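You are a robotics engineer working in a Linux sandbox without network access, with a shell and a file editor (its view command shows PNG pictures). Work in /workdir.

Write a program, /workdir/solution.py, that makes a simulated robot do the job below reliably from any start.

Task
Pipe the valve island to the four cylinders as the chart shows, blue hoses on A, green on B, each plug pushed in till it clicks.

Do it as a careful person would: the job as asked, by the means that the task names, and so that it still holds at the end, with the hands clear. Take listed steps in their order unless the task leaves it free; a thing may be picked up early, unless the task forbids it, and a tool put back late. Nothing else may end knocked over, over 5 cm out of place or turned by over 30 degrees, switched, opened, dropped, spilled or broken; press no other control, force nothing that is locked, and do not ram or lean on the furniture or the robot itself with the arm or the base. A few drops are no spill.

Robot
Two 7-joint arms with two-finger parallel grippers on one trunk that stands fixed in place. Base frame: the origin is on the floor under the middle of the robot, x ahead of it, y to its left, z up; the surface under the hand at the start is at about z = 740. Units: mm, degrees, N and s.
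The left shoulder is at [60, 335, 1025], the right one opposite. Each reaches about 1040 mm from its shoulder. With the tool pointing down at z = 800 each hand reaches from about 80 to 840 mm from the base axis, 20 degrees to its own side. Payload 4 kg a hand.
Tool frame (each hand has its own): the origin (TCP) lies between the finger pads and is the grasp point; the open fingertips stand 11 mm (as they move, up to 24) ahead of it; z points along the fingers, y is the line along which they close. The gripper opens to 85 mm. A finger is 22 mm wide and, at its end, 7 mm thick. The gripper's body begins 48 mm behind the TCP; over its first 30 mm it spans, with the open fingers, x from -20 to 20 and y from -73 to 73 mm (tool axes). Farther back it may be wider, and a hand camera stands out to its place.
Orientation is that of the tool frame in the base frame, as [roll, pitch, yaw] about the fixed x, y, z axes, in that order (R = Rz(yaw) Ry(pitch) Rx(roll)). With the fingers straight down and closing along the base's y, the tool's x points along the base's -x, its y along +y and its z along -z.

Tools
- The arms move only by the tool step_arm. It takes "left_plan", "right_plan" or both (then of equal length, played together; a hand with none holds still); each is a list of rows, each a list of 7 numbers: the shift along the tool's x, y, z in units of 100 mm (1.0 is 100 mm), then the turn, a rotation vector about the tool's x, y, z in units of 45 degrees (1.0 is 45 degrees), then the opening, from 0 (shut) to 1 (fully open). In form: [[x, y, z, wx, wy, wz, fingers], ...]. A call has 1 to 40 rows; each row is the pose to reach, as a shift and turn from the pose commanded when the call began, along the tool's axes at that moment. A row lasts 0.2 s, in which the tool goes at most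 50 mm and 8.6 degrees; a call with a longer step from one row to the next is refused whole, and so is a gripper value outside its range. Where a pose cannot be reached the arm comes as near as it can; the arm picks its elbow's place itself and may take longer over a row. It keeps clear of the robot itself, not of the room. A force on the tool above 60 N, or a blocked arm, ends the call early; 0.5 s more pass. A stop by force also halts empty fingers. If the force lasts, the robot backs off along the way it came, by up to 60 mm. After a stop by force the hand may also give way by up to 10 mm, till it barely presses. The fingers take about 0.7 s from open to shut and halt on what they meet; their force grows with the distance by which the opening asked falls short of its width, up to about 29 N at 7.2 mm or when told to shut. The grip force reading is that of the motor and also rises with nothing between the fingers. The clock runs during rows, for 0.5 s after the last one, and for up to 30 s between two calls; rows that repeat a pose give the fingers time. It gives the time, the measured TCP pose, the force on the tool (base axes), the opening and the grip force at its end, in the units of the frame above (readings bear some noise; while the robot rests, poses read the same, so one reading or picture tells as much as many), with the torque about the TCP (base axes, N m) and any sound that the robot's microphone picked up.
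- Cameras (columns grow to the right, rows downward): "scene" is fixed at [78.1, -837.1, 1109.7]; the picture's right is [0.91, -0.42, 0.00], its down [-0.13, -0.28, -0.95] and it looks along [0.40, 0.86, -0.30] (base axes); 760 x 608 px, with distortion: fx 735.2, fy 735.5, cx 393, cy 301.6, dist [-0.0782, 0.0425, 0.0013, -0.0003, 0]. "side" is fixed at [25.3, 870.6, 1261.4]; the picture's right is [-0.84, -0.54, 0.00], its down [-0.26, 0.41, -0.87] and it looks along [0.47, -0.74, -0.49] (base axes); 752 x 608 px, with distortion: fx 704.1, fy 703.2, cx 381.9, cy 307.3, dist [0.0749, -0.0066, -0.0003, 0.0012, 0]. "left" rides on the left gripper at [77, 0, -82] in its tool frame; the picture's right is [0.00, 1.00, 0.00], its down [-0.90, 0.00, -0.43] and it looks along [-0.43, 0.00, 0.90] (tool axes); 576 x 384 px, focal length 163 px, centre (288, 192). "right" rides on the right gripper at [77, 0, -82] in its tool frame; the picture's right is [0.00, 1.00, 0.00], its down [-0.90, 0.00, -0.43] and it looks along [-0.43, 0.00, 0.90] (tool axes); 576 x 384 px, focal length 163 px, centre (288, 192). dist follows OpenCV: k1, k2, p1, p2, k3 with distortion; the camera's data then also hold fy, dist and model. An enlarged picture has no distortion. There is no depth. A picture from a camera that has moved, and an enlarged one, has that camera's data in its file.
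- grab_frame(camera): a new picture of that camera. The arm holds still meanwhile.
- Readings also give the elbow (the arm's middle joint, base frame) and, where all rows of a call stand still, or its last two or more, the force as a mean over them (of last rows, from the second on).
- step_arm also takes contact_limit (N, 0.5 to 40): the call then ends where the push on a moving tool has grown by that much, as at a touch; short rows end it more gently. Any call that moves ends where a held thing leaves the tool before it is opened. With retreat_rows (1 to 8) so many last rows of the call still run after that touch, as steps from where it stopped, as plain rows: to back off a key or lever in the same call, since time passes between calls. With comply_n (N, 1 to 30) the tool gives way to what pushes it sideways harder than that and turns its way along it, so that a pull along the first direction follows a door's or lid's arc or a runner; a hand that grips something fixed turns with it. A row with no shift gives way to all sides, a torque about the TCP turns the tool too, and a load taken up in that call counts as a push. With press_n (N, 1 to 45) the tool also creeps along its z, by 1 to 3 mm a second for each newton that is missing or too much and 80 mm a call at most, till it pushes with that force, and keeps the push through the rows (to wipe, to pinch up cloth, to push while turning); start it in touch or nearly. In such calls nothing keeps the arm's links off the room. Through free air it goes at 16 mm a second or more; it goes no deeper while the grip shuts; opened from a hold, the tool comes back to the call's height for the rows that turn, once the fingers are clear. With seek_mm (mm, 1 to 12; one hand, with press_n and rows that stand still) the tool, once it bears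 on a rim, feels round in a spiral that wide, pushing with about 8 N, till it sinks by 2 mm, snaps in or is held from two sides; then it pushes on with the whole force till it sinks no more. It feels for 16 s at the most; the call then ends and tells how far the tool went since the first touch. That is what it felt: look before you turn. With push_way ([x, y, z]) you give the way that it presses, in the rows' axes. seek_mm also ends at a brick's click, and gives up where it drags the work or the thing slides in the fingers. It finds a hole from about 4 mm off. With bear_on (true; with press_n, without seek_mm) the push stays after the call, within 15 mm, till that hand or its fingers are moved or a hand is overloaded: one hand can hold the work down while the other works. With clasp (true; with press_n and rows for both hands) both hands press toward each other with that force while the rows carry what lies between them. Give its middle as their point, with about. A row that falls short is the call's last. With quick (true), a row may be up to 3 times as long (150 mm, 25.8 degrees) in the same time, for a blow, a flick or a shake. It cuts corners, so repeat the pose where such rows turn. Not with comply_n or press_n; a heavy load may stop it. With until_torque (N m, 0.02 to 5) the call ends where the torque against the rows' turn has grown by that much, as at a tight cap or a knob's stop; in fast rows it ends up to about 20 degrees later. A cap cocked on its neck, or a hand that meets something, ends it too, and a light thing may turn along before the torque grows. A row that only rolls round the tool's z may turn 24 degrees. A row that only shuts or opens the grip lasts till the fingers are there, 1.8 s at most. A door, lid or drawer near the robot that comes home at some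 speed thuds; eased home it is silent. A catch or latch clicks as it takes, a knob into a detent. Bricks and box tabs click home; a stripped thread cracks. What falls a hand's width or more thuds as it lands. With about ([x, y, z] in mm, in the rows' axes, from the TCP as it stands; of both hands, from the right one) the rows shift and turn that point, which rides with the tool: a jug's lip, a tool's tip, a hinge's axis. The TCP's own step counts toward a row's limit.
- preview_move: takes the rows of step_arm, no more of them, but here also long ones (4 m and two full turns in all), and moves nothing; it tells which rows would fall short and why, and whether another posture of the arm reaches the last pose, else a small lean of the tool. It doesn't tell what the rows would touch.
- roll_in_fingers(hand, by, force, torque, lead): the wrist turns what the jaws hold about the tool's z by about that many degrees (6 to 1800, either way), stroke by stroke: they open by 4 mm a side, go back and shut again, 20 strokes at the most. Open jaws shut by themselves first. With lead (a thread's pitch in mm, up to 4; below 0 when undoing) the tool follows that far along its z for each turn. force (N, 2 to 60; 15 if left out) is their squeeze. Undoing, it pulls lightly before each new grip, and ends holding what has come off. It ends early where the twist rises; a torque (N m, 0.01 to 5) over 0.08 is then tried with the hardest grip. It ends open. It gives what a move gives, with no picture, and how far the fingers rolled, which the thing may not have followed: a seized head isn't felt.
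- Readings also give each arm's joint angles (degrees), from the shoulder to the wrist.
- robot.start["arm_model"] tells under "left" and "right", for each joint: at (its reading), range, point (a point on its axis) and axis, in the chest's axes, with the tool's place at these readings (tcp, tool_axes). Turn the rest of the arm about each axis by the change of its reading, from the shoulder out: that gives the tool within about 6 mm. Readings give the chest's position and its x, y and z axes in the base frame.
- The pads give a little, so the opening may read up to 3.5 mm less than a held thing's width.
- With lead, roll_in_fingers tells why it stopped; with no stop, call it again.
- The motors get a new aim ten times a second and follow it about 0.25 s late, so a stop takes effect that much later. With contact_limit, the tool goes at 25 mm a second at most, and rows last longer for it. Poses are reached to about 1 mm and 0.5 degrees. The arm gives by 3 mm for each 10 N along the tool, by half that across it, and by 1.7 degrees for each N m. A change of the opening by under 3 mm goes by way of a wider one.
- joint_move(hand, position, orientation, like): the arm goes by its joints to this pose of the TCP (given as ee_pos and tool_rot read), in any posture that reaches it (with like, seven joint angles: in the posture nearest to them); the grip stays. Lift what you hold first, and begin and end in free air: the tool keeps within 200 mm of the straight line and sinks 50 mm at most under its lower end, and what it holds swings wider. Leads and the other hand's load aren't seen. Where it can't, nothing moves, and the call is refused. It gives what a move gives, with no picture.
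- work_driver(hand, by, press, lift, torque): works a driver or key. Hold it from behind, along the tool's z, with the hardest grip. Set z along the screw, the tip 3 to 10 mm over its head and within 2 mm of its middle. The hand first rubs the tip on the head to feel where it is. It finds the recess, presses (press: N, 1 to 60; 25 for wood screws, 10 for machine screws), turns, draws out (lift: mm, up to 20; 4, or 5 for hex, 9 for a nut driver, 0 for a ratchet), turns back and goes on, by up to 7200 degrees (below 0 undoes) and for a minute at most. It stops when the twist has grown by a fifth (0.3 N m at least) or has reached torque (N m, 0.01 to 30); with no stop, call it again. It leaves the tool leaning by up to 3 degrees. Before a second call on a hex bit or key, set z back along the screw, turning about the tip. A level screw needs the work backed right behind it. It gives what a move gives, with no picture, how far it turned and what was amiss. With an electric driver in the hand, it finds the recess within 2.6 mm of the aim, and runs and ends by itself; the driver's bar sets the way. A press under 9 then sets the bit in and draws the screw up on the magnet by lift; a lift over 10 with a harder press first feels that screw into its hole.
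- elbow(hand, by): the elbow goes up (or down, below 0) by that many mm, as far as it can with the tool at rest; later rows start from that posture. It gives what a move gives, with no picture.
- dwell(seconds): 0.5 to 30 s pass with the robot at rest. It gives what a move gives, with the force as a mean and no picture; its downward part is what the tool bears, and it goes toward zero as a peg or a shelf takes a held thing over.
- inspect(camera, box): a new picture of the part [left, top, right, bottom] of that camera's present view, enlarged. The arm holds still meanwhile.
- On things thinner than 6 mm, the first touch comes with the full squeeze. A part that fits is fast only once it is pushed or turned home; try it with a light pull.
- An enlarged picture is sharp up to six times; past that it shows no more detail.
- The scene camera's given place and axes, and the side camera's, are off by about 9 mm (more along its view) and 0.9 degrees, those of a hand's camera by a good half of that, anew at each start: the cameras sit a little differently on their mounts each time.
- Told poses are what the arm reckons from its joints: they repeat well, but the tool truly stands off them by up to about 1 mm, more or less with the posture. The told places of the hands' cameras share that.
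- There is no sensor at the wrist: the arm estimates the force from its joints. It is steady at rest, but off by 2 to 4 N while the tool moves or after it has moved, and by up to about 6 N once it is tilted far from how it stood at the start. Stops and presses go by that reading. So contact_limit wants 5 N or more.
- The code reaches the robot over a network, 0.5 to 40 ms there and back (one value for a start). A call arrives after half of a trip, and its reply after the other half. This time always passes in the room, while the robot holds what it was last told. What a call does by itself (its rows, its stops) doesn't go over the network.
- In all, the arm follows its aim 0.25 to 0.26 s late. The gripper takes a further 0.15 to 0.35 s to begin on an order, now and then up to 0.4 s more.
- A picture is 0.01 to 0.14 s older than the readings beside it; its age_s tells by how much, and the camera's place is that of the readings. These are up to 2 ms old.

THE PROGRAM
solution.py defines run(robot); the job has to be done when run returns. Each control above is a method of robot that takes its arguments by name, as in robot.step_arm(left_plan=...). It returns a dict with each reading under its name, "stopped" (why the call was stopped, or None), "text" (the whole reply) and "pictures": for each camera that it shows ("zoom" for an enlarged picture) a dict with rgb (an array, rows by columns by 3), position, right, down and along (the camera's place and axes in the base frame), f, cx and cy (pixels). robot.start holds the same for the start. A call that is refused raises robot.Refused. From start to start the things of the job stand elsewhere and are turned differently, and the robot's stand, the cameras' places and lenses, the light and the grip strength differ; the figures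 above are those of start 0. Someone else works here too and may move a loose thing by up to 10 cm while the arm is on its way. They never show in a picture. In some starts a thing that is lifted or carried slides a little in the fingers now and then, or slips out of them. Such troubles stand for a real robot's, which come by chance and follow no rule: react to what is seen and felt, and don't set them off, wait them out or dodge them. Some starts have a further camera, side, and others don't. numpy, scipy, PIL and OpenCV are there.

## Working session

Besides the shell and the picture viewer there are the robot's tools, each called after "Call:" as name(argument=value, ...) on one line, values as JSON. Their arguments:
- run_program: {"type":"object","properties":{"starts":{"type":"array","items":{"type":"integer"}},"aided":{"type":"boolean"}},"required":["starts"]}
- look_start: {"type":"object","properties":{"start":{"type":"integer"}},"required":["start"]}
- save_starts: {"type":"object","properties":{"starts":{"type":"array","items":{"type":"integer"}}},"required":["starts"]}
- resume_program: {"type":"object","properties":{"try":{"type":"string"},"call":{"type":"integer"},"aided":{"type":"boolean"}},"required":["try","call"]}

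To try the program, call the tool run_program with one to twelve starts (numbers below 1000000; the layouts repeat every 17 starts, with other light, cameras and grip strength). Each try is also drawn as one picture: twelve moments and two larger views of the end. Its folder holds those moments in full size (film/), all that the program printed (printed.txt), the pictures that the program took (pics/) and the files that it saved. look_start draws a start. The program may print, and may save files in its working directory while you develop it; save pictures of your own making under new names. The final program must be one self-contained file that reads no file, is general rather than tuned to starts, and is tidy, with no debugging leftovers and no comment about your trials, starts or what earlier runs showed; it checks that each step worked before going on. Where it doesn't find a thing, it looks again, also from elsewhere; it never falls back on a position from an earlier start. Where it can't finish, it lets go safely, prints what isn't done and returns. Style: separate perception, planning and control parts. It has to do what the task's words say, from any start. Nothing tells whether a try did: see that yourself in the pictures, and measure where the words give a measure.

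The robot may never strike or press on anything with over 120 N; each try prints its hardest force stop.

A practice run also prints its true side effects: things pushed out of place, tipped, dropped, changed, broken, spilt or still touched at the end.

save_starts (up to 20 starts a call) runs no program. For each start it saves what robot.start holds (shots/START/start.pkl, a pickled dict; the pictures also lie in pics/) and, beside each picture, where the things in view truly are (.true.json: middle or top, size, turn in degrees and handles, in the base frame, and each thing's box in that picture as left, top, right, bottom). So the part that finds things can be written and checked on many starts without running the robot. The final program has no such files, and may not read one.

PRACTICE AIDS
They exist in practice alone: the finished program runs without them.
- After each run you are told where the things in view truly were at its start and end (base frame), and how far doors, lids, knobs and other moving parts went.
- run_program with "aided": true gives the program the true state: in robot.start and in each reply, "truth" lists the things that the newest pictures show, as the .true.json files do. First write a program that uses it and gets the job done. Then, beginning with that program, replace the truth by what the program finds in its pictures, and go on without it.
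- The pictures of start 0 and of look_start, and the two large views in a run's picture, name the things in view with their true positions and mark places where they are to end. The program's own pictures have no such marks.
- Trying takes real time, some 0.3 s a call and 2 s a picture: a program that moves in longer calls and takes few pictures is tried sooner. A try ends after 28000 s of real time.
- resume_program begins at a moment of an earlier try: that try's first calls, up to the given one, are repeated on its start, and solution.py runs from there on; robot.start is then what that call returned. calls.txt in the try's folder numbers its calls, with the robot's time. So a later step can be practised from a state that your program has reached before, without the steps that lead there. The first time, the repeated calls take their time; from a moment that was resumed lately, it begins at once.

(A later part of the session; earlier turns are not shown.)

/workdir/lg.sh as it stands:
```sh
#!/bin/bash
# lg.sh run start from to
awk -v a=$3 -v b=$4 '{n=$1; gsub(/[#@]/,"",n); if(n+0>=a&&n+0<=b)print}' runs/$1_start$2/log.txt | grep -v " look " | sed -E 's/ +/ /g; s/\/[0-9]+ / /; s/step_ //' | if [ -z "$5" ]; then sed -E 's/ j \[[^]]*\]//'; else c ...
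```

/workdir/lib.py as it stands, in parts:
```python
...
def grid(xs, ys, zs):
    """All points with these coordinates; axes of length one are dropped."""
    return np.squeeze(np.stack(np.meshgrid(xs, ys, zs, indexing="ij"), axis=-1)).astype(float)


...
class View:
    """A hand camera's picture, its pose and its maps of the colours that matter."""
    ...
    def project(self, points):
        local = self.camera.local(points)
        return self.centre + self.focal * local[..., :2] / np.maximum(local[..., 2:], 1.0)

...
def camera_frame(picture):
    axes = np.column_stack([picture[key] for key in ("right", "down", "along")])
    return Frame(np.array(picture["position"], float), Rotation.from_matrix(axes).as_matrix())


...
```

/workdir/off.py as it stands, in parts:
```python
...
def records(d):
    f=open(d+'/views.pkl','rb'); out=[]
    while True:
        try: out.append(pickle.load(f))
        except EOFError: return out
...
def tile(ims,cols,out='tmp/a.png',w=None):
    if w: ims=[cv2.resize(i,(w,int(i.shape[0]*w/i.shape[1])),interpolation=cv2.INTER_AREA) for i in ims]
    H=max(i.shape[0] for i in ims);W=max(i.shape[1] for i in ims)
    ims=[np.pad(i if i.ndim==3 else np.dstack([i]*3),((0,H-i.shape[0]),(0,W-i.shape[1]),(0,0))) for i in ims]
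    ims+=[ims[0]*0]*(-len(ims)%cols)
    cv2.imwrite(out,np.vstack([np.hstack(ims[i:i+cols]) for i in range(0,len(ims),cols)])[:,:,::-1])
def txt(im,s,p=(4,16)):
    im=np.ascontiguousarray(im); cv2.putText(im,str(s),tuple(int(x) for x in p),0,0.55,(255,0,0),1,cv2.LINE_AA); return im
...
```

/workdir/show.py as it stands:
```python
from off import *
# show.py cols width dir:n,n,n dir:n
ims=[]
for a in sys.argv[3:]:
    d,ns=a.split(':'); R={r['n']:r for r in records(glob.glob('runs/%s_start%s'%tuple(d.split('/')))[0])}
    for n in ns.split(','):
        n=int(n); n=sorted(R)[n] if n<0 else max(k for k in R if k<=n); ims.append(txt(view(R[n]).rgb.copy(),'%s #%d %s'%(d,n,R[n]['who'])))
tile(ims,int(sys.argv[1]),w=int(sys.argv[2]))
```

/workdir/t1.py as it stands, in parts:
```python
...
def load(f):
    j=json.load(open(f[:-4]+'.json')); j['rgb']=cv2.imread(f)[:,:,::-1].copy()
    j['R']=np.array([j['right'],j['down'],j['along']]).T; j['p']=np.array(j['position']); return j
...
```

View /workdir/tmp/a.png

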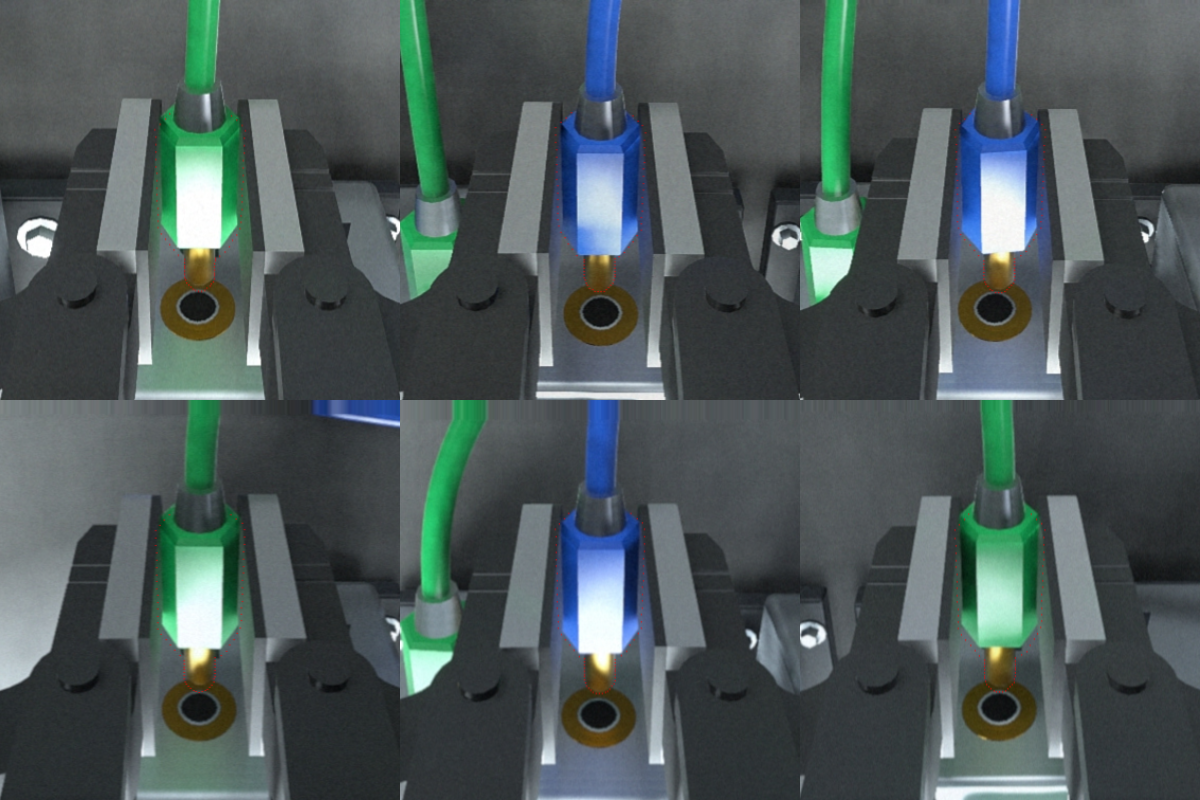

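```bash
cd /workdir && ./lg.sh 011 11 116 150 | cut -c1-150; echo; ./lg.sh 011 3 331 339| cut -c1-150; echo; ./lg.sh 011 2 190 290 | grep "^@" | cut -c1-150;  python3 - <<'E'
from off import *
for d in ('011_start11','011_start2','011_start12'):
    print(d,[r['n'] for r in records('runs/'+d) if r['who']=='look_over'][:45])
E
```

```text
 #117 l t179 [ 403.3 259.2 1079.3] [ 180 0 -180] F [ 0.5 -1.3 -0.6] g 20.50 
@118 look_over #118 
@118 choose_start (b<-20.4 70.5 6.5 h-81.1 p0.0>,6) 
 #120 l t186 [477.3 35.9 865.2] [-180 0 99] F [2.1 0.5 0.2] g 20.80 
 #123 l t188 [466.1 113.8 861. ] [-180 0 99] F [ 1.1 -1.3 0. ] g 20.50 
@124 examine (b<-19.6 72.2 6.5 h-82.2 p0.0>,#121) 
 #126 l t190 [427.7 111.1 812.2] [150 0 98] F [-0.4 0.2 0.8] g 20.80 
 #127 l t192 [445.6 113.2 782.2] [150 0 98] F [-0.4 1.1 1.3] g 20.50 
 #128 l t193 [453.4 114. 768.3] [150 0 98] F [-0.8 0.2 0.6] g 20.50 
 #129 l t195 [453. 113.6 768.8] [150 0 98] F [-1.4 0.5 3.3] g 12.00 
@129 take True (12.00,[-0.7 0.2 -1.4],in 0,roll 30 pitch 0)
@130 take_plug b<-2.1 -0.8 24.5 h178.6 p0.1> 
 #131 l t196 [447.2 114. 776.8] [150 0 98] F [-0.4 2.4 0.8] g 0.00 stopped in row 1 (left hand): the held thing left the tool
@131 seat False 6
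@131 plan_shift Shift(b<-20.0 75.1 6.5 h-82.2 p0.0> r8 -> <-163.9 -7.2 9.0 h-67.2 p-0.0>) 
 #132 l t198 [446.9 114. 776.9] [150 0 98] F [0. 1.9 0.3] g 20.80 
 #133 l t204 [376.5 104.6 900.3] [150 0 98] F [ 0.3 1.2 -1.3] g 20.80 
 #135 l t207 [ 402.6 260.1 1078.9] [-180 0 -180] F [ 1.3 -0.4 0.1] g 20.80 
@136 look_over #136 
@136 choose_start (b<-18.5 70.6 6.5 h-83.3 p0.0>,6) 
 #138 l t215 [476.2 35.7 864.6] [180 0 97] F [ 1.2 0.8 -0.6] g 20.80 
 #141 l t217 [467.2 113.3 861.2] [-180 0 99] F [ 1.2 -0.6 -0.4] g 20.80 
@142 examine (b<-18.8 71.9 6.5 h-80.5 p0.0>,#139) 
 #144 l t219 [428.5 109. 812.5] [150 0 99] F [-1.1 0.5 -0.8] g 20.80 
 #145 l t221 [445.5 112.5 782.5] [150 0 100] F [0.2 0.4 0.7] g 20.80 
 #146 l t222 [454.1 113.9 768.4] [150 0 100] F [-1.6 1.8 2.6] g 20.80 
 #147 l t223 [454.4 113.8 768.6] [150 0 100] F [-0.4 1.5 3. ] g 12.50 
@147 take True (12.50,[ 0. 0.7 -0.9],in 0,roll 30 pitch 0)
@148 take_plug b<-3.0 -0.4 24.2 h179.7 p0.1> 
 #149 l t225 [449.4 113.6 775.2] [150 0 100] F [1.4 1.7 0.1] g 0.00 stopped in row 1 (left hand): the held thing left the tool
@149 seat False 6
@149 plan_shift Shift(b<-19.3 74.8 6.5 h-80.5 p0.0> r8 -> <-162.4 -7.3 9.0 h-80.5 p-0.0>) 
 #150 l t226 [449.4 113.7 775.4] [150 0 100] F [1.2 1. 0.3] g 20.80 

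 #331 r t486 [ 508.5 -126.7 861.8] [180 0 -99] F [ 1.1 -0.1 0.4] g 21.10 
@332 examine (b<-26.2 -116.4 6.5 h81.6 p-0.0>,#329) 
 #334 r t488 [ 483.2 -125.3 816.8] [-160 0 -99] F [-0.7 -0.1 0.9] g 21.10 
 #335 r t490 [ 494.9 -127. 782.9] [-160 0 -98] F [0.8 0.9 0.3] g 21.10 
 #336 r t491 [ 501.3 -128. 768.2] [-160 0 -98] F [-0.4 -1.7 0.3] g 21.10 
 #337 r t493 [ 501.2 -128.2 767.9] [-160 0 -98] F [-0.4 -0.9 0. ] g 13.70 
@337 take True (13.70,[-0. -0.4 -0.2],in 0,roll -20 pitch -0)
@338 take_plug b<-2.9 -0.4 22.3 h-179.9 p-0.3> 
 #339 r t495 [ 489.3 -127.4 798.9] [-160 0 -98] F [ 0.9 -0.1 -1.7] g 0.00 stopped in row 2 (right hand): the held thing left the tool
@339 seat False 8
@339 plan_shift Shift(b<-26.6 -119.4 6.5 h81.6 p-0.0> r8 -> <-100.1 -193.7 9.0 h96.6 p0.0>) 

@194 examine (b<-11.3 68.7 6.5 h-72.4 p-0.0>,#191) 
@197 look_over #197 
@197 choose_start (b<-12.2 66.0 6.5 h-65.2 p0.0>,4) 
@203 examine (b<-11.2 68.2 6.5 h-72.3 p-0.0>,#200) 
@203 plan_shift Shift(b<-60.2 323.2 3.0 h-75.2 p-0.0> r3 -> <-245.0 509.9 4.5 h-60.2 p-0.0>) 
@206 find_tube b<-59.7 323.3 3.0 h-73.2 p-0.0> 
@211 take True (4.50,[ 0.4 -0.1 -0. ],in 0,roll 0 pitch -0)
@215 shift_hose True 
@218 look_over #218 
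@218 choose_start (g<-239.2 -37.3 6.5 h-87.6 p0.0>,5) 
@224 examine (g<-239.0 -35.4 6.5 h-85.9 p-0.0>,#221) 
@230 take True (15.40,[-0.9 -0.2 -0.1],in 24,roll 0 pitch -0)
@231 take_plug g<-2.5 0.2 18.4 h-179.8 p0.2> 
@235 line_up (g<-2.5 -0.1 18.4 h180.0 p-0.1>,<-0.1 75.0 45.9 h0.0 p0.0>) (g<-2.5 0.2 18.4 h-179.8 p0.2>,5)
@237 enter True 
@240 push_home True 
@242 seat True 5
@245 look_over #245 
@245 free_ends ((-16.29,g<-254.7 325.7 6.5 h112.0 p0.0>)) 
@245 choose_end (g<-254.7 325.7 6.5 h112.0 p0.0>,True) 
@251 examine (g<-254.9 324.4 6.5 h111.2 p-0.0>,#248) 
@256 take True (15.40,[-0.1 -0.4 -1. ],in 0,roll -0 pitch -0)
@257 take_plug g<-2.7 -0.5 18.3 h179.3 p0.2> 
@258 seat False 3
@258 plan_shift Shift(g<-253.8 321.6 6.5 h111.2 p-0.0> r8 -> <-224.6 321.4 9.0 h96.2 p0.0>) 
@263 look_over #263 
@263 free_ends ((-17.12,g<-255.3 324.3 6.5 h109.4 p0.0>)) 
@263 choose_end (g<-255.3 324.3 6.5 h109.4 p0.0>,True) 
@269 examine (g<-255.3 323.5 6.5 h109.7 p-0.0>,#266) 
@274 take True (15.40,[ 0.1 -0.2 0.6],in 0,roll 0 pitch -0)
@275 take_plug g<-3.4 -0.5 18.0 h179.2 p-0.8> 
@279 line_up (g<-3.5 -0.3 17.9 h179.1 p-1.4>,<0.1 172.9 46.1 h0.0 p0.0>) (g<-3.4 -0.5 18.0 h179.2 p-0.8>,3)
@281 enter True 
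@284 push_home True 
@286 seat True 3
@289 look_over #289 
@289 choose_start (None,None) 
011_start11 [13, 38, 65, 91, 118, 136, 154, 180, 207, 210, 225, 228, 237, 258, 285, 317, 320, 323, 326, 329, 332, 335, 350, 353, 356, 359, 362, 365, 368, 383, 386, 389, 392, 395, 398, 401, 416, 419, 445, 472, 483, 509, 535, 561, 589]
011_start2 [13, 38, 65, 91, 126, 135, 161, 188, 197, 218, 245, 263, 289, 292, 295, 298, 301, 309, 312, 328, 348, 351, 371, 374, 394, 397, 412, 420, 423, 431, 434, 442, 445, 460, 465, 481, 484, 487, 490, 493, 496, 499, 514, 519, 522]
011_start12 [13, 38, 65, 91, 112, 115, 118, 140, 143, 146, 172, 199, 225, 251, 277, 303, 329, 340, 366, 397, 423, 450, 476, 502, 511, 532, 560, 586]
```

```bash
cd /workdir && python3 show.py 3 520 011/2:65,197,218,245,263,289 011/11:65,118,210,225,237,258; ./lg.sh 011 11 205 260 | grep "^@" | cut -c1-150
```

```text
@207 look_over #207 
@207 choose_start (b?<-20.6 60.0 4.0 h-89.5 p-0.0>,6) 
@210 look_over #210 
@210 choose_start (b?<-23.2 58.5 4.0 h-95.0 p-0.0>,6) 
@210 plan_shift Shift(b<-62.8 331.7 3.0 h-71.0 p-0.0> r3 -> <-244.2 507.3 4.5 h-56.0 p-0.0>) 
@213 find_tube b<-66.6 330.4 3.0 h-79.0 p-0.0> 
@218 take True (3.50,[0.5 0.5 0.5],in 0,roll 0 pitch -0)
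@222 shift_hose True 
@225 look_over #225 
@225 choose_start (b?<-92.9 81.5 4.0 h-88.0 p-0.0>,6) 
@228 look_over #228 
@228 choose_start (b<-89.6 81.5 6.5 h-87.0 p0.0>,6) 
@234 examine (b<-93.0 80.4 6.5 h-85.8 p-0.0>,#231) 
@237 look_over #237 
@237 choose_start (b<-87.9 81.1 6.5 h-88.5 p0.0>,6) 
@243 examine (b<-92.8 80.4 6.5 h-85.8 p-0.0>,#240) 
@243 plan_shift Shift(b<-87.2 273.7 3.0 h-88.5 p-0.0> r3 -> <-183.2 441.3 4.5 h-73.5 p-0.0>) 
@246 find_tube b<-87.2 273.7 3.0 h-88.5 p-0.0> 
@251 take True (4.00,[-0. 0.4 -0.7],in 0,roll 5 pitch -0)
@255 shift_hose True 
@258 look_over #258 
@258 choose_start (b<-117.0 262.1 6.5 h-70.6 p0.0>,6) 
```

View /workdir/tmp/a.png

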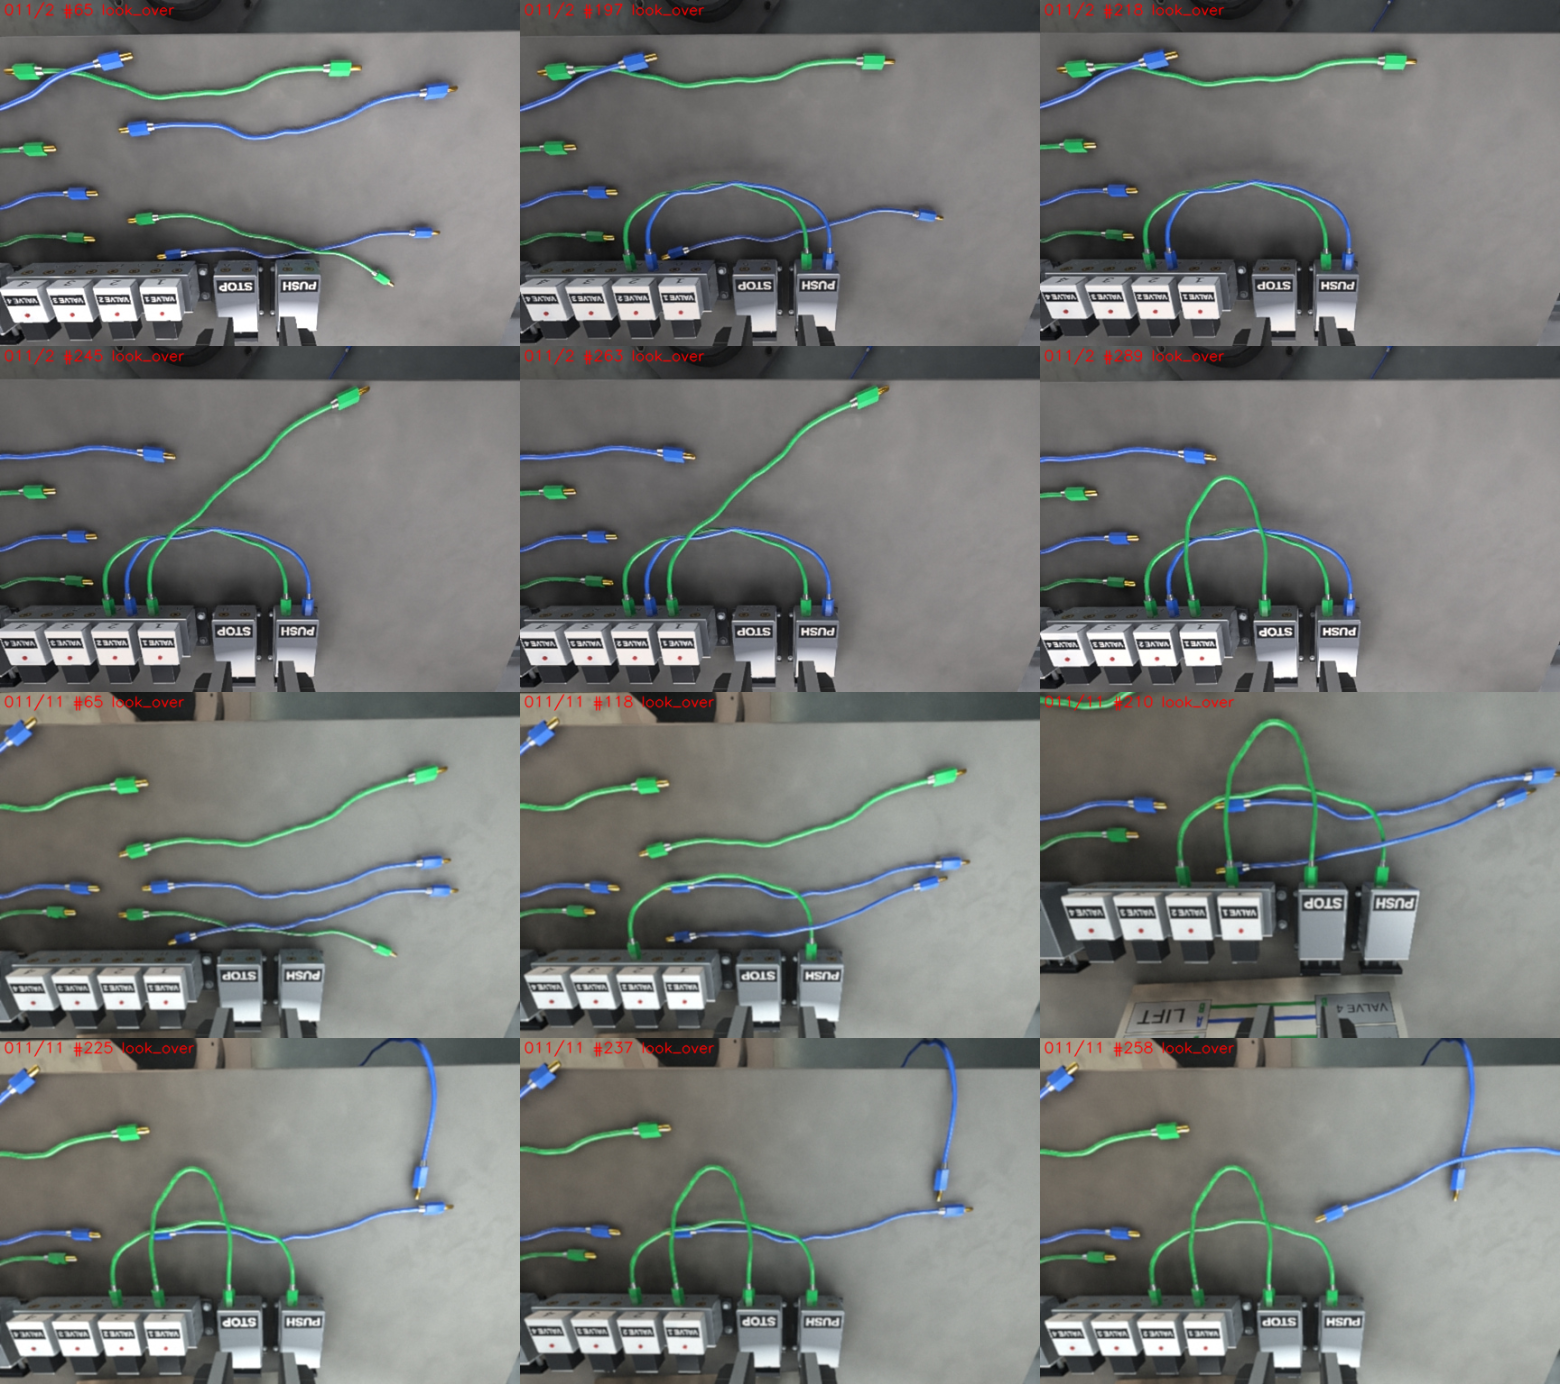

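```bash
cd /workdir && ./lg.sh 011 11 214 224 j| cut -c1-190; echo; ./lg.sh 011 2 211 217 j| cut -c1-190; echo; ./lg.sh 011 12 500 530 | cut -c1-170; ls runs/011_start11 runs/011_start11/film; python3 show.py 3 520 011/12:476,502,505,511,520,532
```

```text
 #215 l t326 [418.3 371.8 816.3] [180 0 101] F [ 0. -0.8 1.9] g 14.50 j [ -54 69 -88 119 -108 -78 15] 
 #216 l t328 [418. 370.7 781.8] [180 0 101] F [ 0.9 1.2 -0.6] g 14.50 j [ -52 72 -84 121 -103 -76 13] 
 #217 l t330 [418.7 372. 764.2] [180 0 101] F [ 1.3 -0.9 0.6] g 14.50 j [ -52 73 -82 121 -100 -74 12] 
 #218 l t331 [418.6 371.8 763.9] [180 0 101] F [ 1.8 -0.7 0.3] g 3.50 j [ -51 73 -82 121 -100 -75 12] 
@218 take True (3.50,[0.5 0.5 0.5],in 0,roll 0 pitch -0)
 #219 l t346 [240.2 547.4 785.4] [-180 0 124] F [ 0.5 -0.1 1.4] g 3.50 j [ -99 74 -91 134 -102 -79 22] 
 #220 l t347 [240.6 548.2 766.5] [180 0 124] F [ 0.3 -1. 0.3] g 3.50 j [-98 76 -88 135 -98 -79 20] 
 #221 l t349 [240.6 548.2 766.5] [180 0 124] F [ 0.8 -0.9 -0.5] g 30.50 j [-98 76 -88 135 -98 -79 20] 
 #222 l t355 [240.1 548.3 900.2] [180 0 124] F [ 0.8 -0.7 -2.5] g 30.50 j [-104 62 -107 126 -122 -86 30] 
@222 shift_hose True 
 #224 l t358 [ 402.6 259.3 1078.7] [-180 0 180] F [ 0.2 0.2 -0.4] g 20.50 j [ -48 22 -82 93 -159 -84 -35] 

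 #211 l t312 [575. 313.9 764.9] [180 0 107] F [-1.1 1.4 0.5] g 4.50 j [ -33 73 -74 90 -107 -75 20] 
@211 take True (4.50,[ 0.4 -0.1 -0. ],in 0,roll 0 pitch -0)
 #212 l t328 [390.5 500.4 786.8] [180 0 120] F [-0.6 0.4 1.2] g 4.50 j [ -72 67 -79 119 -106 -70 19] 
 #213 l t330 [389.9 500.3 766.7] [180 0 120] F [-0.5 0.4 1.3] g 4.50 j [ -71 69 -77 120 -103 -69 17] 
 #214 l t331 [389.9 500.2 766.7] [-180 0 120] F [-0.6 -0.1 0.3] g 30.40 j [ -71 69 -77 119 -104 -69 17] 
 #215 l t337 [390.1 499.9 900.3] [-180 0 120] F [-1.1 -0.7 -0.1] g 30.40 j [ -76 57 -92 111 -122 -80 27] thud, thud 
@215 shift_hose True 
 #217 l t340 [ 552.4 211.9 1080.4] [-180 0 -180] F [-0.9 0.7 0.8] g 21.10 j [ -17 41 -68 64 -142 -97 -40] 

 #501 r t727 [ 550.8 -179.5 1078.6] [180 0 180] F [1. 1.1 0.3] g 21.30 
@502 look_over #502 
@502 choose_start (g<-124.3 -103.8 6.5 h83.5 p0.0>,11) 
 #504 r t731 [518.3 11.6 864.4] [-180 0 -96] F [-0.1 -0.1 3.4] g 21.30 
 #507 r t732 [509.7 -64. 862.1] [180 0 -96] F [0.1 1.6 2.4] g 21.30 
@508 examine (g<-125.0 -105.1 6.5 h84.6 p-0.0>,#505) 
 #510 r t736 [ 550.1 -180.2 1078.8] [-180 0 180] F [1.1 0.7 2. ] g 21.30 
@511 look_over #511 
@511 choose_start (g<-124.6 -104.3 6.5 h82.7 p0.0>,11) 
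 #513 r t740 [519. 13.1 865.6] [180 0 -97] F [-0.7 -0.1 1.5] g 21.30 
 #516 r t741 [509.7 -65.6 862.1] [180 0 -96] F [0.8 0.4 1.4] g 21.30 
@517 examine (g<-124.7 -105.1 6.5 h84.6 p-0.0>,#514) 
@517 plan_shift Shift(g<-128.5 -144.1 3.0 h87.7 p0.0> r3 -> <-218.5 -144.1 4.5 h87.7 p0.0>) 
 #519 r t743 [508.9 -27.3 860.8] [180 0 -92] F [-0.5 0.4 1.6] g 21.30 
@520 find_tube g<-128.5 -144.1 3.0 h87.7 p0.0> 
 #522 r t745 [ 506.3 -102.8 816.8] [180 0 -92] F [-1.4 1.9 2. ] g 15.20 
 #523 r t747 [ 506.1 -104.6 781.8] [180 0 -92] F [-0.2 0.1 2.3] g 15.60 
 #524 r t748 [ 507.3 -103.7 768.2] [-180 0 -93] F [ 1.3 -2. 9.2] g 15.20 
 #525 r t750 [ 506.1 -103.2 766.1] [-180 0 -92] F [-1. -0.6 5.8] g 4.20 
@525 take True (4.20,[-0.6 0.2 -1.5],in 0,roll 0 pitch -0)
 #526 r t755 [ 466.5 -104.5 829.8] [-180 0 -92] F [-0.5 0.2 2.3] g 4.20 pop stopped in row 5 (right hand): CONTACT
 #527 r t758 [ 485.9 -103.7 766.5] [180 0 -92] F [-0.5 1.8 4.3] g 4.20 
 #528 r t760 [ 486.1 -103.5 765.4] [180 0 -92] F [0. 2.1 2. ] g 30.00 
 #529 r t766 [ 486.1 -103.9 901.2] [-180 0 -92] F [0. 1.4 1.9] g 30.00 
@529 shift_hose True 
runs/011_start11:
calls.txt
film
film.png
log.txt
pics
printed.txt
solution.py
views.pkl

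runs/011_start11/film:
00_0s.png
01_53s.png
02_112s.png
03_162s.png
04_232s.png
05_321s.png
06_512s.png
07_703s.png
08_868s.png
09_1021s.png
10_1261s.png
11_1401s.png
```

View /workdir/tmp/a.png

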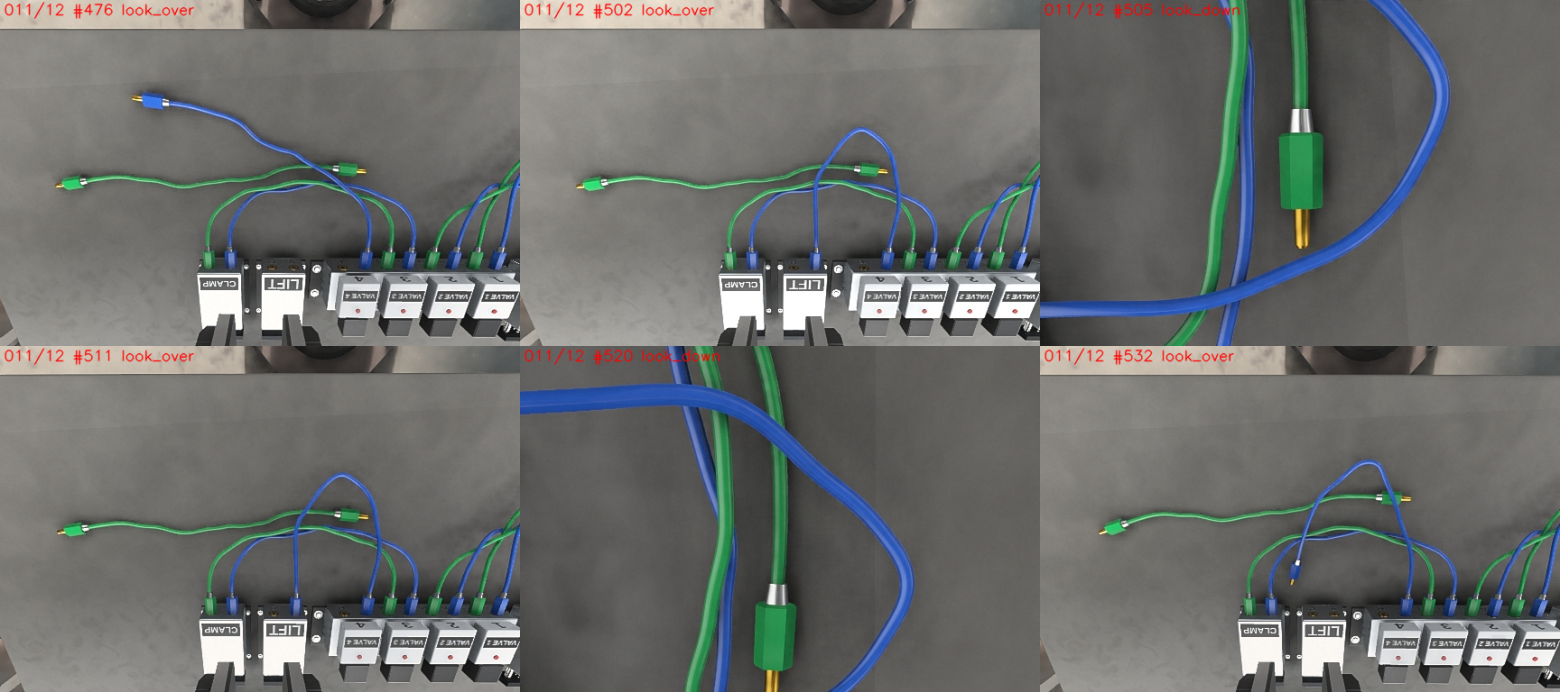

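```bash
cd /workdir
ls shots | head -30; ls shots/0 shots/0/pics; python3 - <<'E'
import json,glob
for f in sorted(glob.glob('/workdir/shots/0/pics/*.true.json')):
    T=json.load(open(f)); T=T['things'] if isinstance(T,dict) else T
    print(f,len(T),sorted({t['name'] for t in T}))
E
```

```text
0
1
10
11
12
13
14
15
16
2
3
4
5
6
7
8
9
shots/0:
pics
start.pkl

shots/0/pics:
000_left.json
000_left.png
000_left.true.json
000_right.json
000_right.png
000_right.true.json
000_scene.json
000_scene.png
000_scene.true.json
000_side.json
000_side.png
000_side.true.json
/workdir/shots/0/pics/000_left.true.json 16 ['blue air hose', 'blue hose plug', 'green air hose', 'green hose plug']
/workdir/shots/0/pics/000_right.true.json 16 ['blue air hose', 'blue hose plug', 'green air hose', 'green hose plug']
/workdir/shots/0/pics/000_scene.true.json 16 ['blue air hose', 'blue hose plug', 'green air hose', 'green hose plug']
/workdir/shots/0/pics/000_side.true.json 16 ['blue air hose', 'blue hose plug', 'green air hose', 'green hose plug']
```

```bash
cd /workdir && cat > t8.py <<'E'
from off import *
ims=[]
for s in range(17):
    S=pickle.load(open('shots/%d/start.pkl'%s,'rb')); out=[]
    for name,ys in (('left',np.arange(650,0,-2.5)),('right',np.arange(0,-650,-2.5))):
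        p=S['pictures'][name]; v=View(p,camera_frame(p),np.zeros(6))
        G=grid(np.arange(720,180,-2.5),ys,744); px=v.project(G).astype(np.float32)
        out.append(cv2.remap(v.rgb,px[...,0],px[...,1],cv2.INTER_CUBIC))
    ims.append(txt(np.hstack(out),s))
tile(ims,3)
E
python3 t8.py
```

```text
(no output)
```

View /workdir/tmp/a.png

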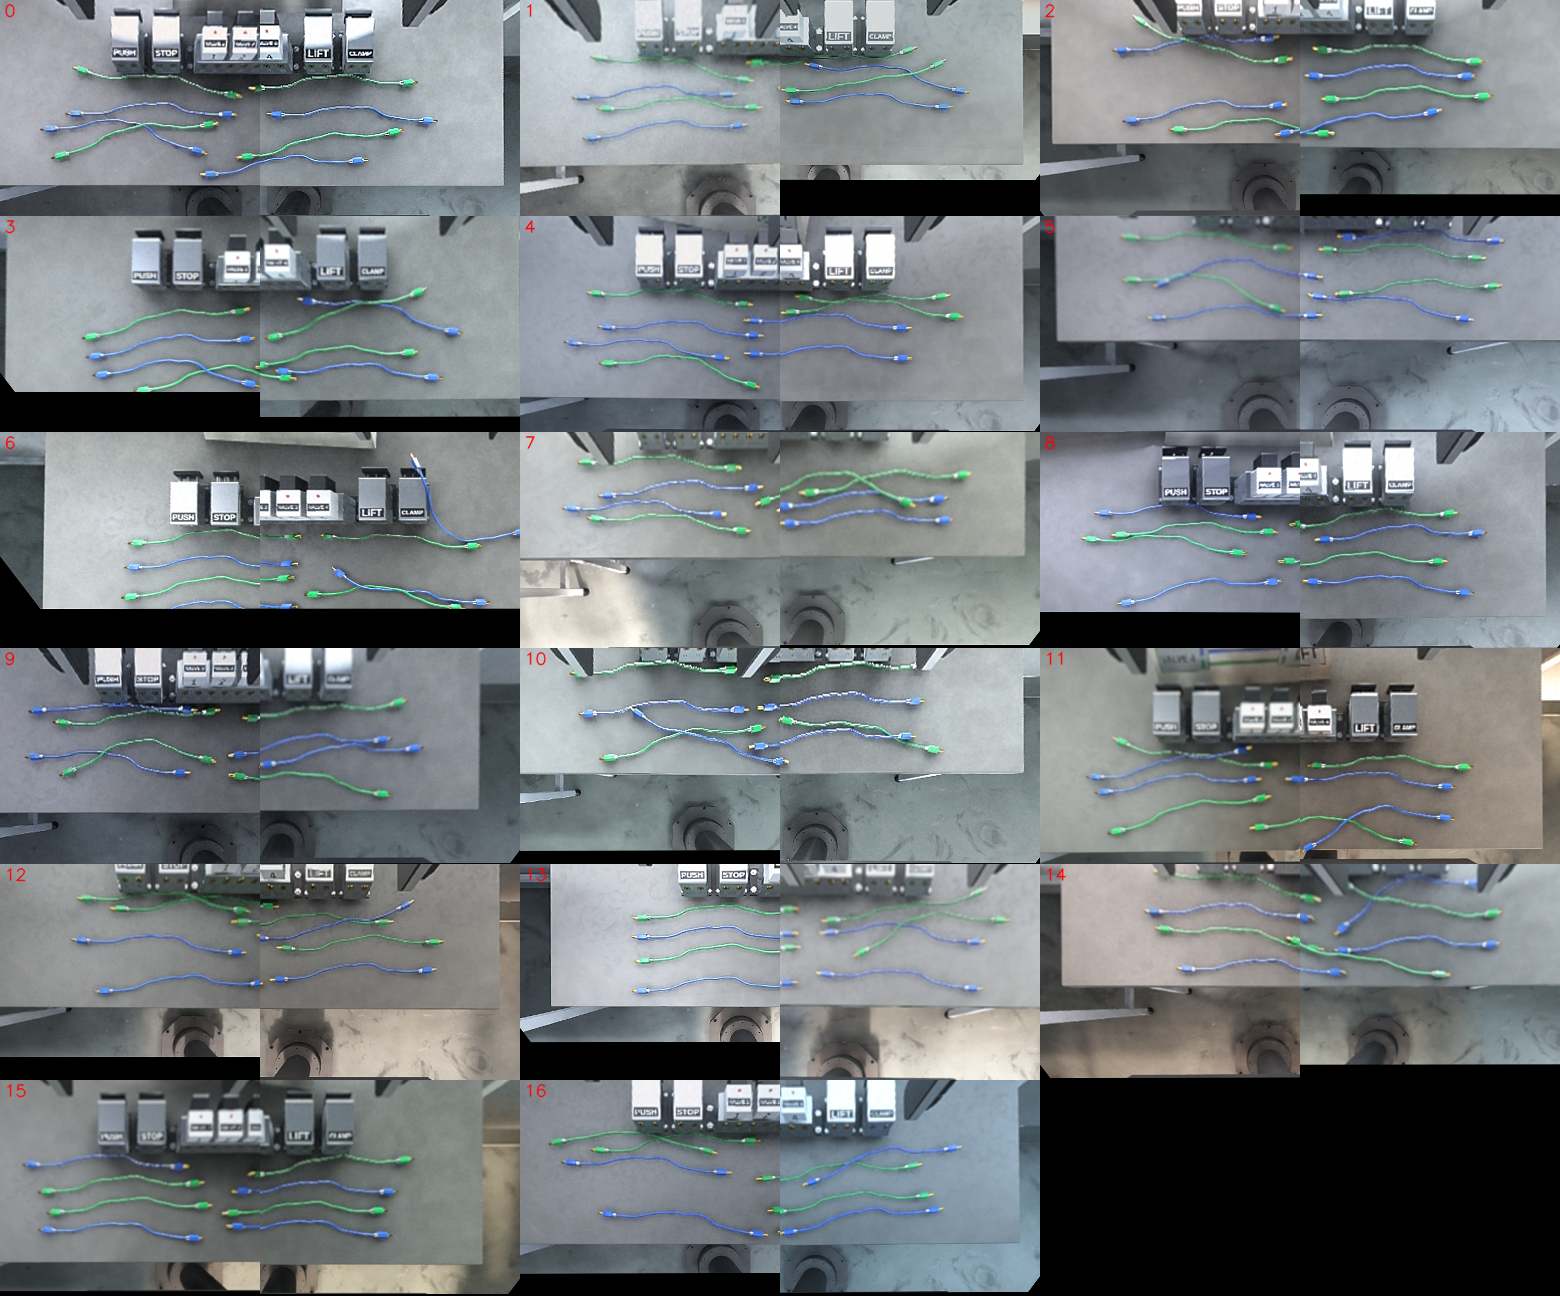

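```bash
cd /workdir && python3 show.py 3 520 011/11:483,589,615 011/4:462,465,471 011/2:590,612,648 011/3:379,391,400; (./lg.sh 011 11 589 590; ./lg.sh 011 4 452 501;./lg.sh 011 2 603 669; ./lg.sh 011 3 385 402 )| grep "^@" | grep -v "look_over\|free_ends\|shift_hose" | cut -c1-130
```

```text
@589 choose_start (g<-213.5 59.1 6.5 h95.5 p0.0>,11) 
@453 choose_start (g<-14.4 -100.6 6.5 h72.1 p0.0>,11) 
@459 examine (g<-15.1 -102.1 6.5 h73.0 p-0.0>,#456) 
@462 choose_start (g<-14.1 -101.4 6.5 h69.5 p0.0>,11) 
@468 examine (g<-15.0 -102.2 6.5 h73.4 p-0.0>,#465) 
@468 plan_shift Shift(g<-69.1 -313.8 3.0 h56.5 p0.0> r3 -> <-235.1 -486.9 4.5 h41.5 p0.0>) 
@471 find_tube None 
@471 plan_shift Shift(g<-87.3 -335.0 3.0 h42.5 p0.0> r3 -> <-153.8 -581.1 4.5 h42.5 p0.0>) 
@474 find_tube None 
@474 plan_shift Shift(g<-69.1 -313.8 3.0 h56.5 p0.0> r3 -> <-235.1 -486.9 4.5 h41.5 p0.0>) 
@477 find_tube None 
@480 choose_start (g<-14.2 -101.1 6.5 h71.1 p0.0>,11) 
@486 examine (g<-14.8 -102.5 6.5 h73.2 p-0.0>,#483) 
@486 plan_shift Shift(g<-80.7 -326.7 3.0 h42.8 p0.0> r3 -> <-147.2 -572.8 4.5 h42.8 p0.0>) 
@489 find_tube None 
@489 plan_shift Shift(g<-102.5 -344.2 3.0 h38.8 p0.0> r3 -> <-169.0 -590.3 4.5 h38.8 p0.0>) 
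@492 find_tube g<-107.8 -337.5 3.0 h48.8 p0.0> 
@497 take True (2.80,[ 0.5 -0.3 0.4],in 0,roll 0 pitch -0)
@603 seat False 15
@603 plan_shift Shift(g<-98.0 -338.6 6.5 h-66.3 p-0.0> r8 -> <-72.0 -323.7 9.0 h-66.3 p-0.0>) 
@608 choose_end (g<-130.9 -347.2 6.5 h-100.0 p0.0>,True) 
@614 examine (g<-132.5 -345.2 8.3 h-95.8 p-4.3>,#611) 
@614 plan_shift Shift(g<-128.3 -306.4 3.0 h84.0 p0.0> r3 -> <-99.3 -298.7 4.5 h84.0 p0.0>) 
@623 plan_shift Shift(g<-124.9 -278.6 3.0 h81.0 p0.0> r3 -> <-95.9 -270.9 4.5 h81.0 p0.0>) 
@632 plan_shift Shift(g<-128.3 -306.4 3.0 h84.0 p0.0> r3 -> <-99.3 -298.7 4.5 h84.0 p0.0>) 
@644 choose_end (g<-130.7 -347.4 6.5 h-99.9 p0.0>,True) 
@650 examine (g<-132.6 -345.2 6.5 h-95.4 p-0.0>,#647) 
@650 plan_shift Shift(g<-117.2 -251.7 3.0 h80.0 p0.0> r3 -> <-102.1 -225.7 4.5 h80.0 p0.0>) 
@659 find_tube g<-118.1 -251.5 3.0 h80.0 p0.0> 
@665 take True (3.80,[0.7 0.4 0.5],in 24,roll 0 pitch -0)
@391 take_plug g<0.8 0.2 19.3 h-179.3 p-1.0> 
@391 seat False 15
@391 plan_shift Shift(g<-38.6 -339.4 6.5 h-53.2 p-0.0> r8 -> <-103.5 -302.0 9.0 h-53.2 p-0.0>) 
@398 choose_end (g<-108.0 -308.2 6.5 h-54.5 p0.0>,True) 
```

View /workdir/tmp/a.png

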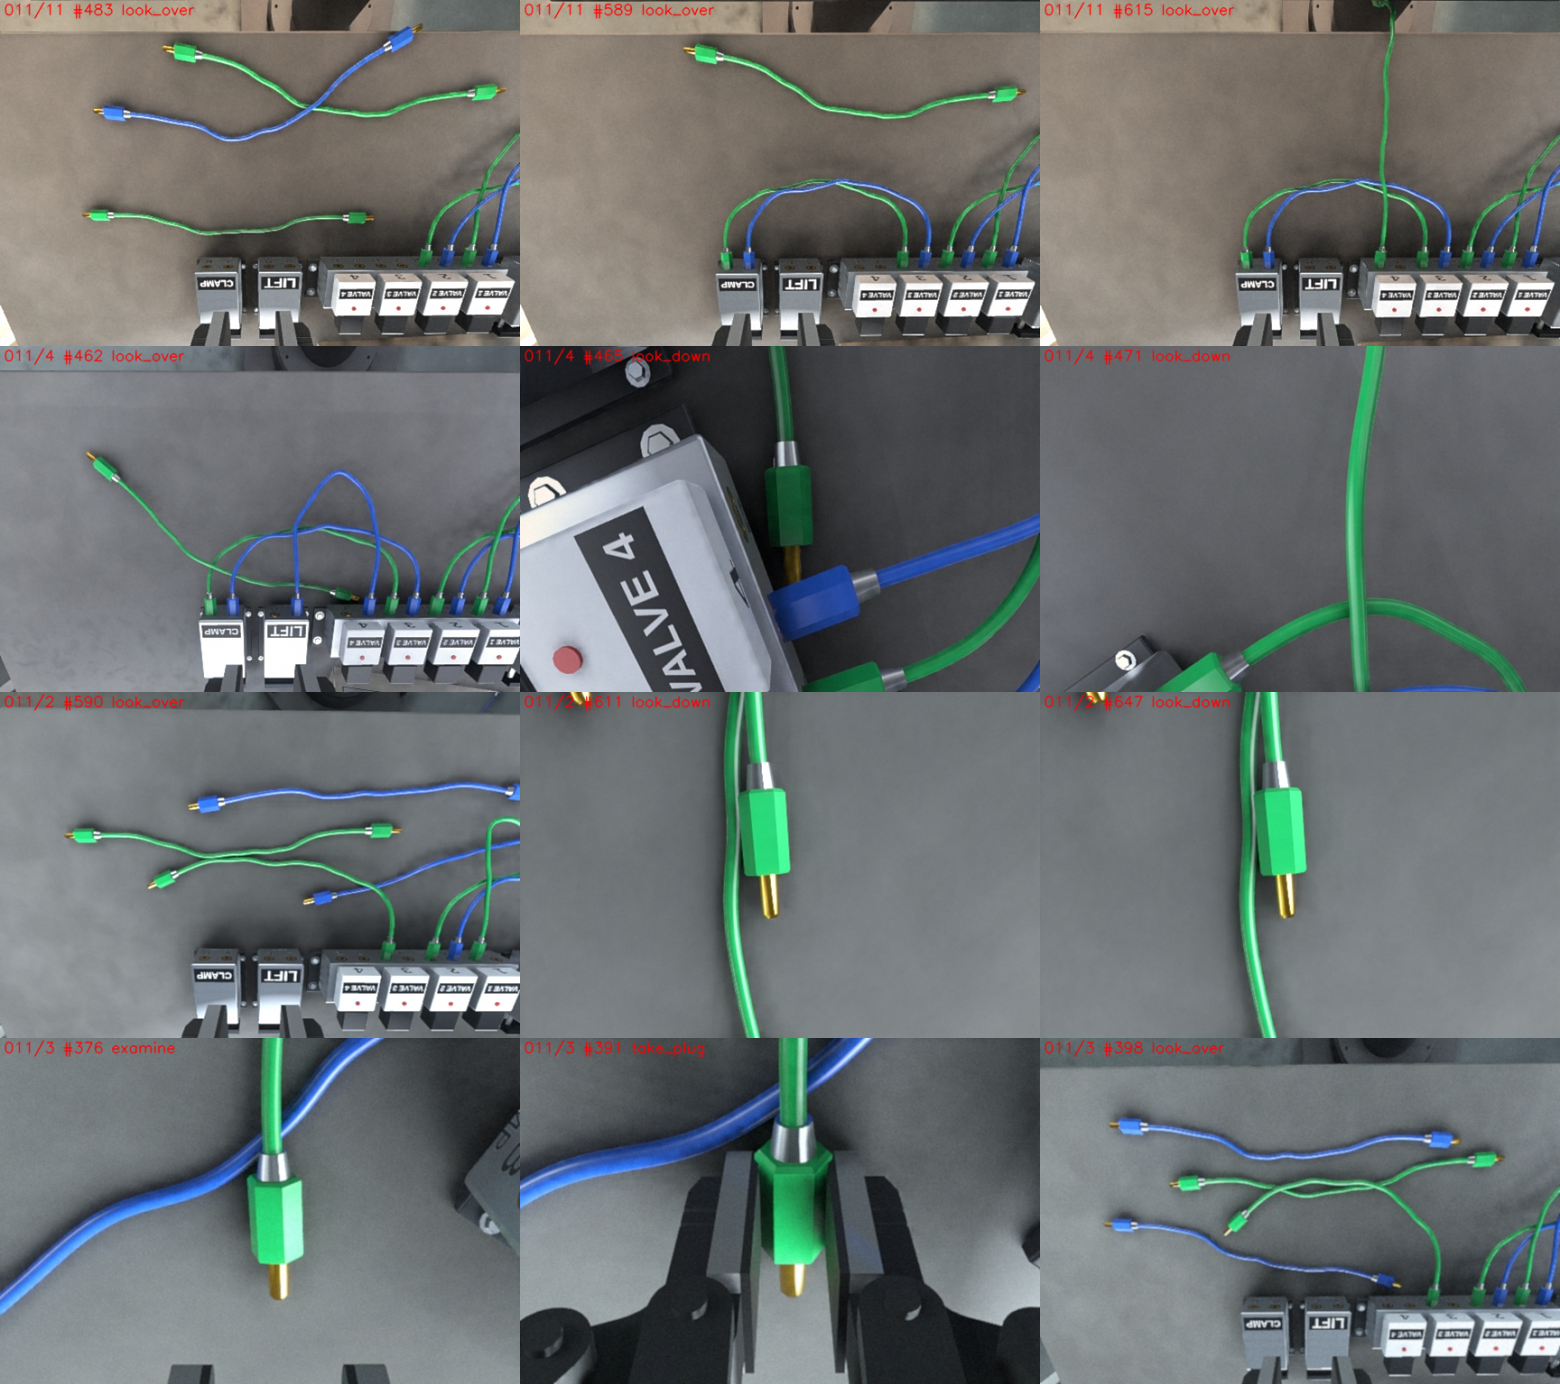

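```bash
cd /workdir && ./lg.sh 011 11 624 700 | grep "^@\|preview" | grep -v "look_over\|free_ends\|shift_hose" | cut -c1-130; python3 show.py 3 420 011/11:632,643,656,667,688,699
```

```text
@624 choose_end (g?<20.6 -282.3 4.0 h16.1 p0.0>,False) 
@624 plan_shift Shift(g<-81.5 -276.5 3.0 h-45.9 p-0.0> r3 -> <-166.4 -253.3 4.5 h-75.9 p-0.0>) 
@627 find_tube g<-79.0 -274.1 3.0 h-45.9 p-0.0> 
 #628 preview short: row 6 (row 6: joint 4, 7 at its end (1 is at the shoulder); short by 33.0 mm and 0.0 degrees; another
@628 plan_shift Shift(g<-99.5 -255.1 3.0 h-59.9 p-0.0> r3 -> <-154.6 -113.7 4.5 h-89.9 p-0.0>) 
@631 find_tube g<-93.8 -251.9 3.0 h-59.9 p-0.0> 
@636 take True (3.50,[-0.7 0.3 0.2],in 0,roll 0 pitch -0)
@643 choose_end (g?<27.5 -309.6 4.0 h-13.9 p-0.0>,False) 
@646 choose_end (g?<-109.9 -181.5 22.6 h-95.9 p-0.0>,False) 
@649 choose_end (g?<-303.7 -88.4 4.0 h140.1 p0.0>,False) 
@652 choose_end (g?<-325.2 -98.6 4.0 h172.1 p0.0>,False) 
@652 plan_shift Shift(g<-286.0 -106.1 3.0 h-17.9 p-0.0> r3 -> <-222.1 -136.4 4.5 h-77.9 p-0.0>) 
@655 find_tube g<-286.5 -107.5 3.0 h-13.9 p-0.0> 
@660 take True (3.50,[ 0.6 -0.1 -0.1],in 0,roll 0 pitch -0)
@667 choose_end (g?<29.4 -302.6 4.0 h-3.9 p-0.0>,False) 
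@670 choose_end (g?<-112.1 -169.1 26.3 h-99.9 p-0.0>,False) 
@673 choose_end (g?<-304.9 -135.8 4.0 h160.1 p0.0>,False) 
@676 choose_end (g?<24.4 -316.7 4.0 h-11.9 p-0.0>,False) 
@676 plan_shift Shift(g<-77.8 -282.0 3.0 h-50.9 p-0.0> r3 -> <-234.1 -159.0 4.5 h-65.9 p-0.0>) 
@679 find_tube g<-74.3 -279.2 3.0 h-26.9 p-0.0> 
 #680 preview short: row 6 (row 6: joint 4, 7 at its end (1 is at the shoulder); short by 22.0 mm and 0.0 degrees; another
@680 plan_shift Shift(g<-77.8 -282.0 3.0 h-50.9 p-0.0> r3 -> <-234.1 -159.0 4.5 h-65.9 p-0.0>) 
@683 find_tube g<-74.3 -279.2 3.0 h-26.9 p-0.0> 
 #684 preview short: row 6 (row 6: joint 4, 7 at its end (1 is at the shoulder); short by 22.0 mm and 0.0 degrees; another
@684 plan_shift Shift(g<-90.5 -257.2 3.0 h-72.9 p-0.0> r3 -> <-71.2 -259.5 4.5 h-87.9 p-0.0>) 
@687 find_tube g<-98.1 -259.5 3.0 h-66.9 p-0.0> 
@692 take True (4.50,[-0.1 0.4 -0.4],in 0,roll 0 pitch -0)
@699 choose_end (g?<-314.5 -164.0 4.0 h-149.9 p-0.0>,False) 
```

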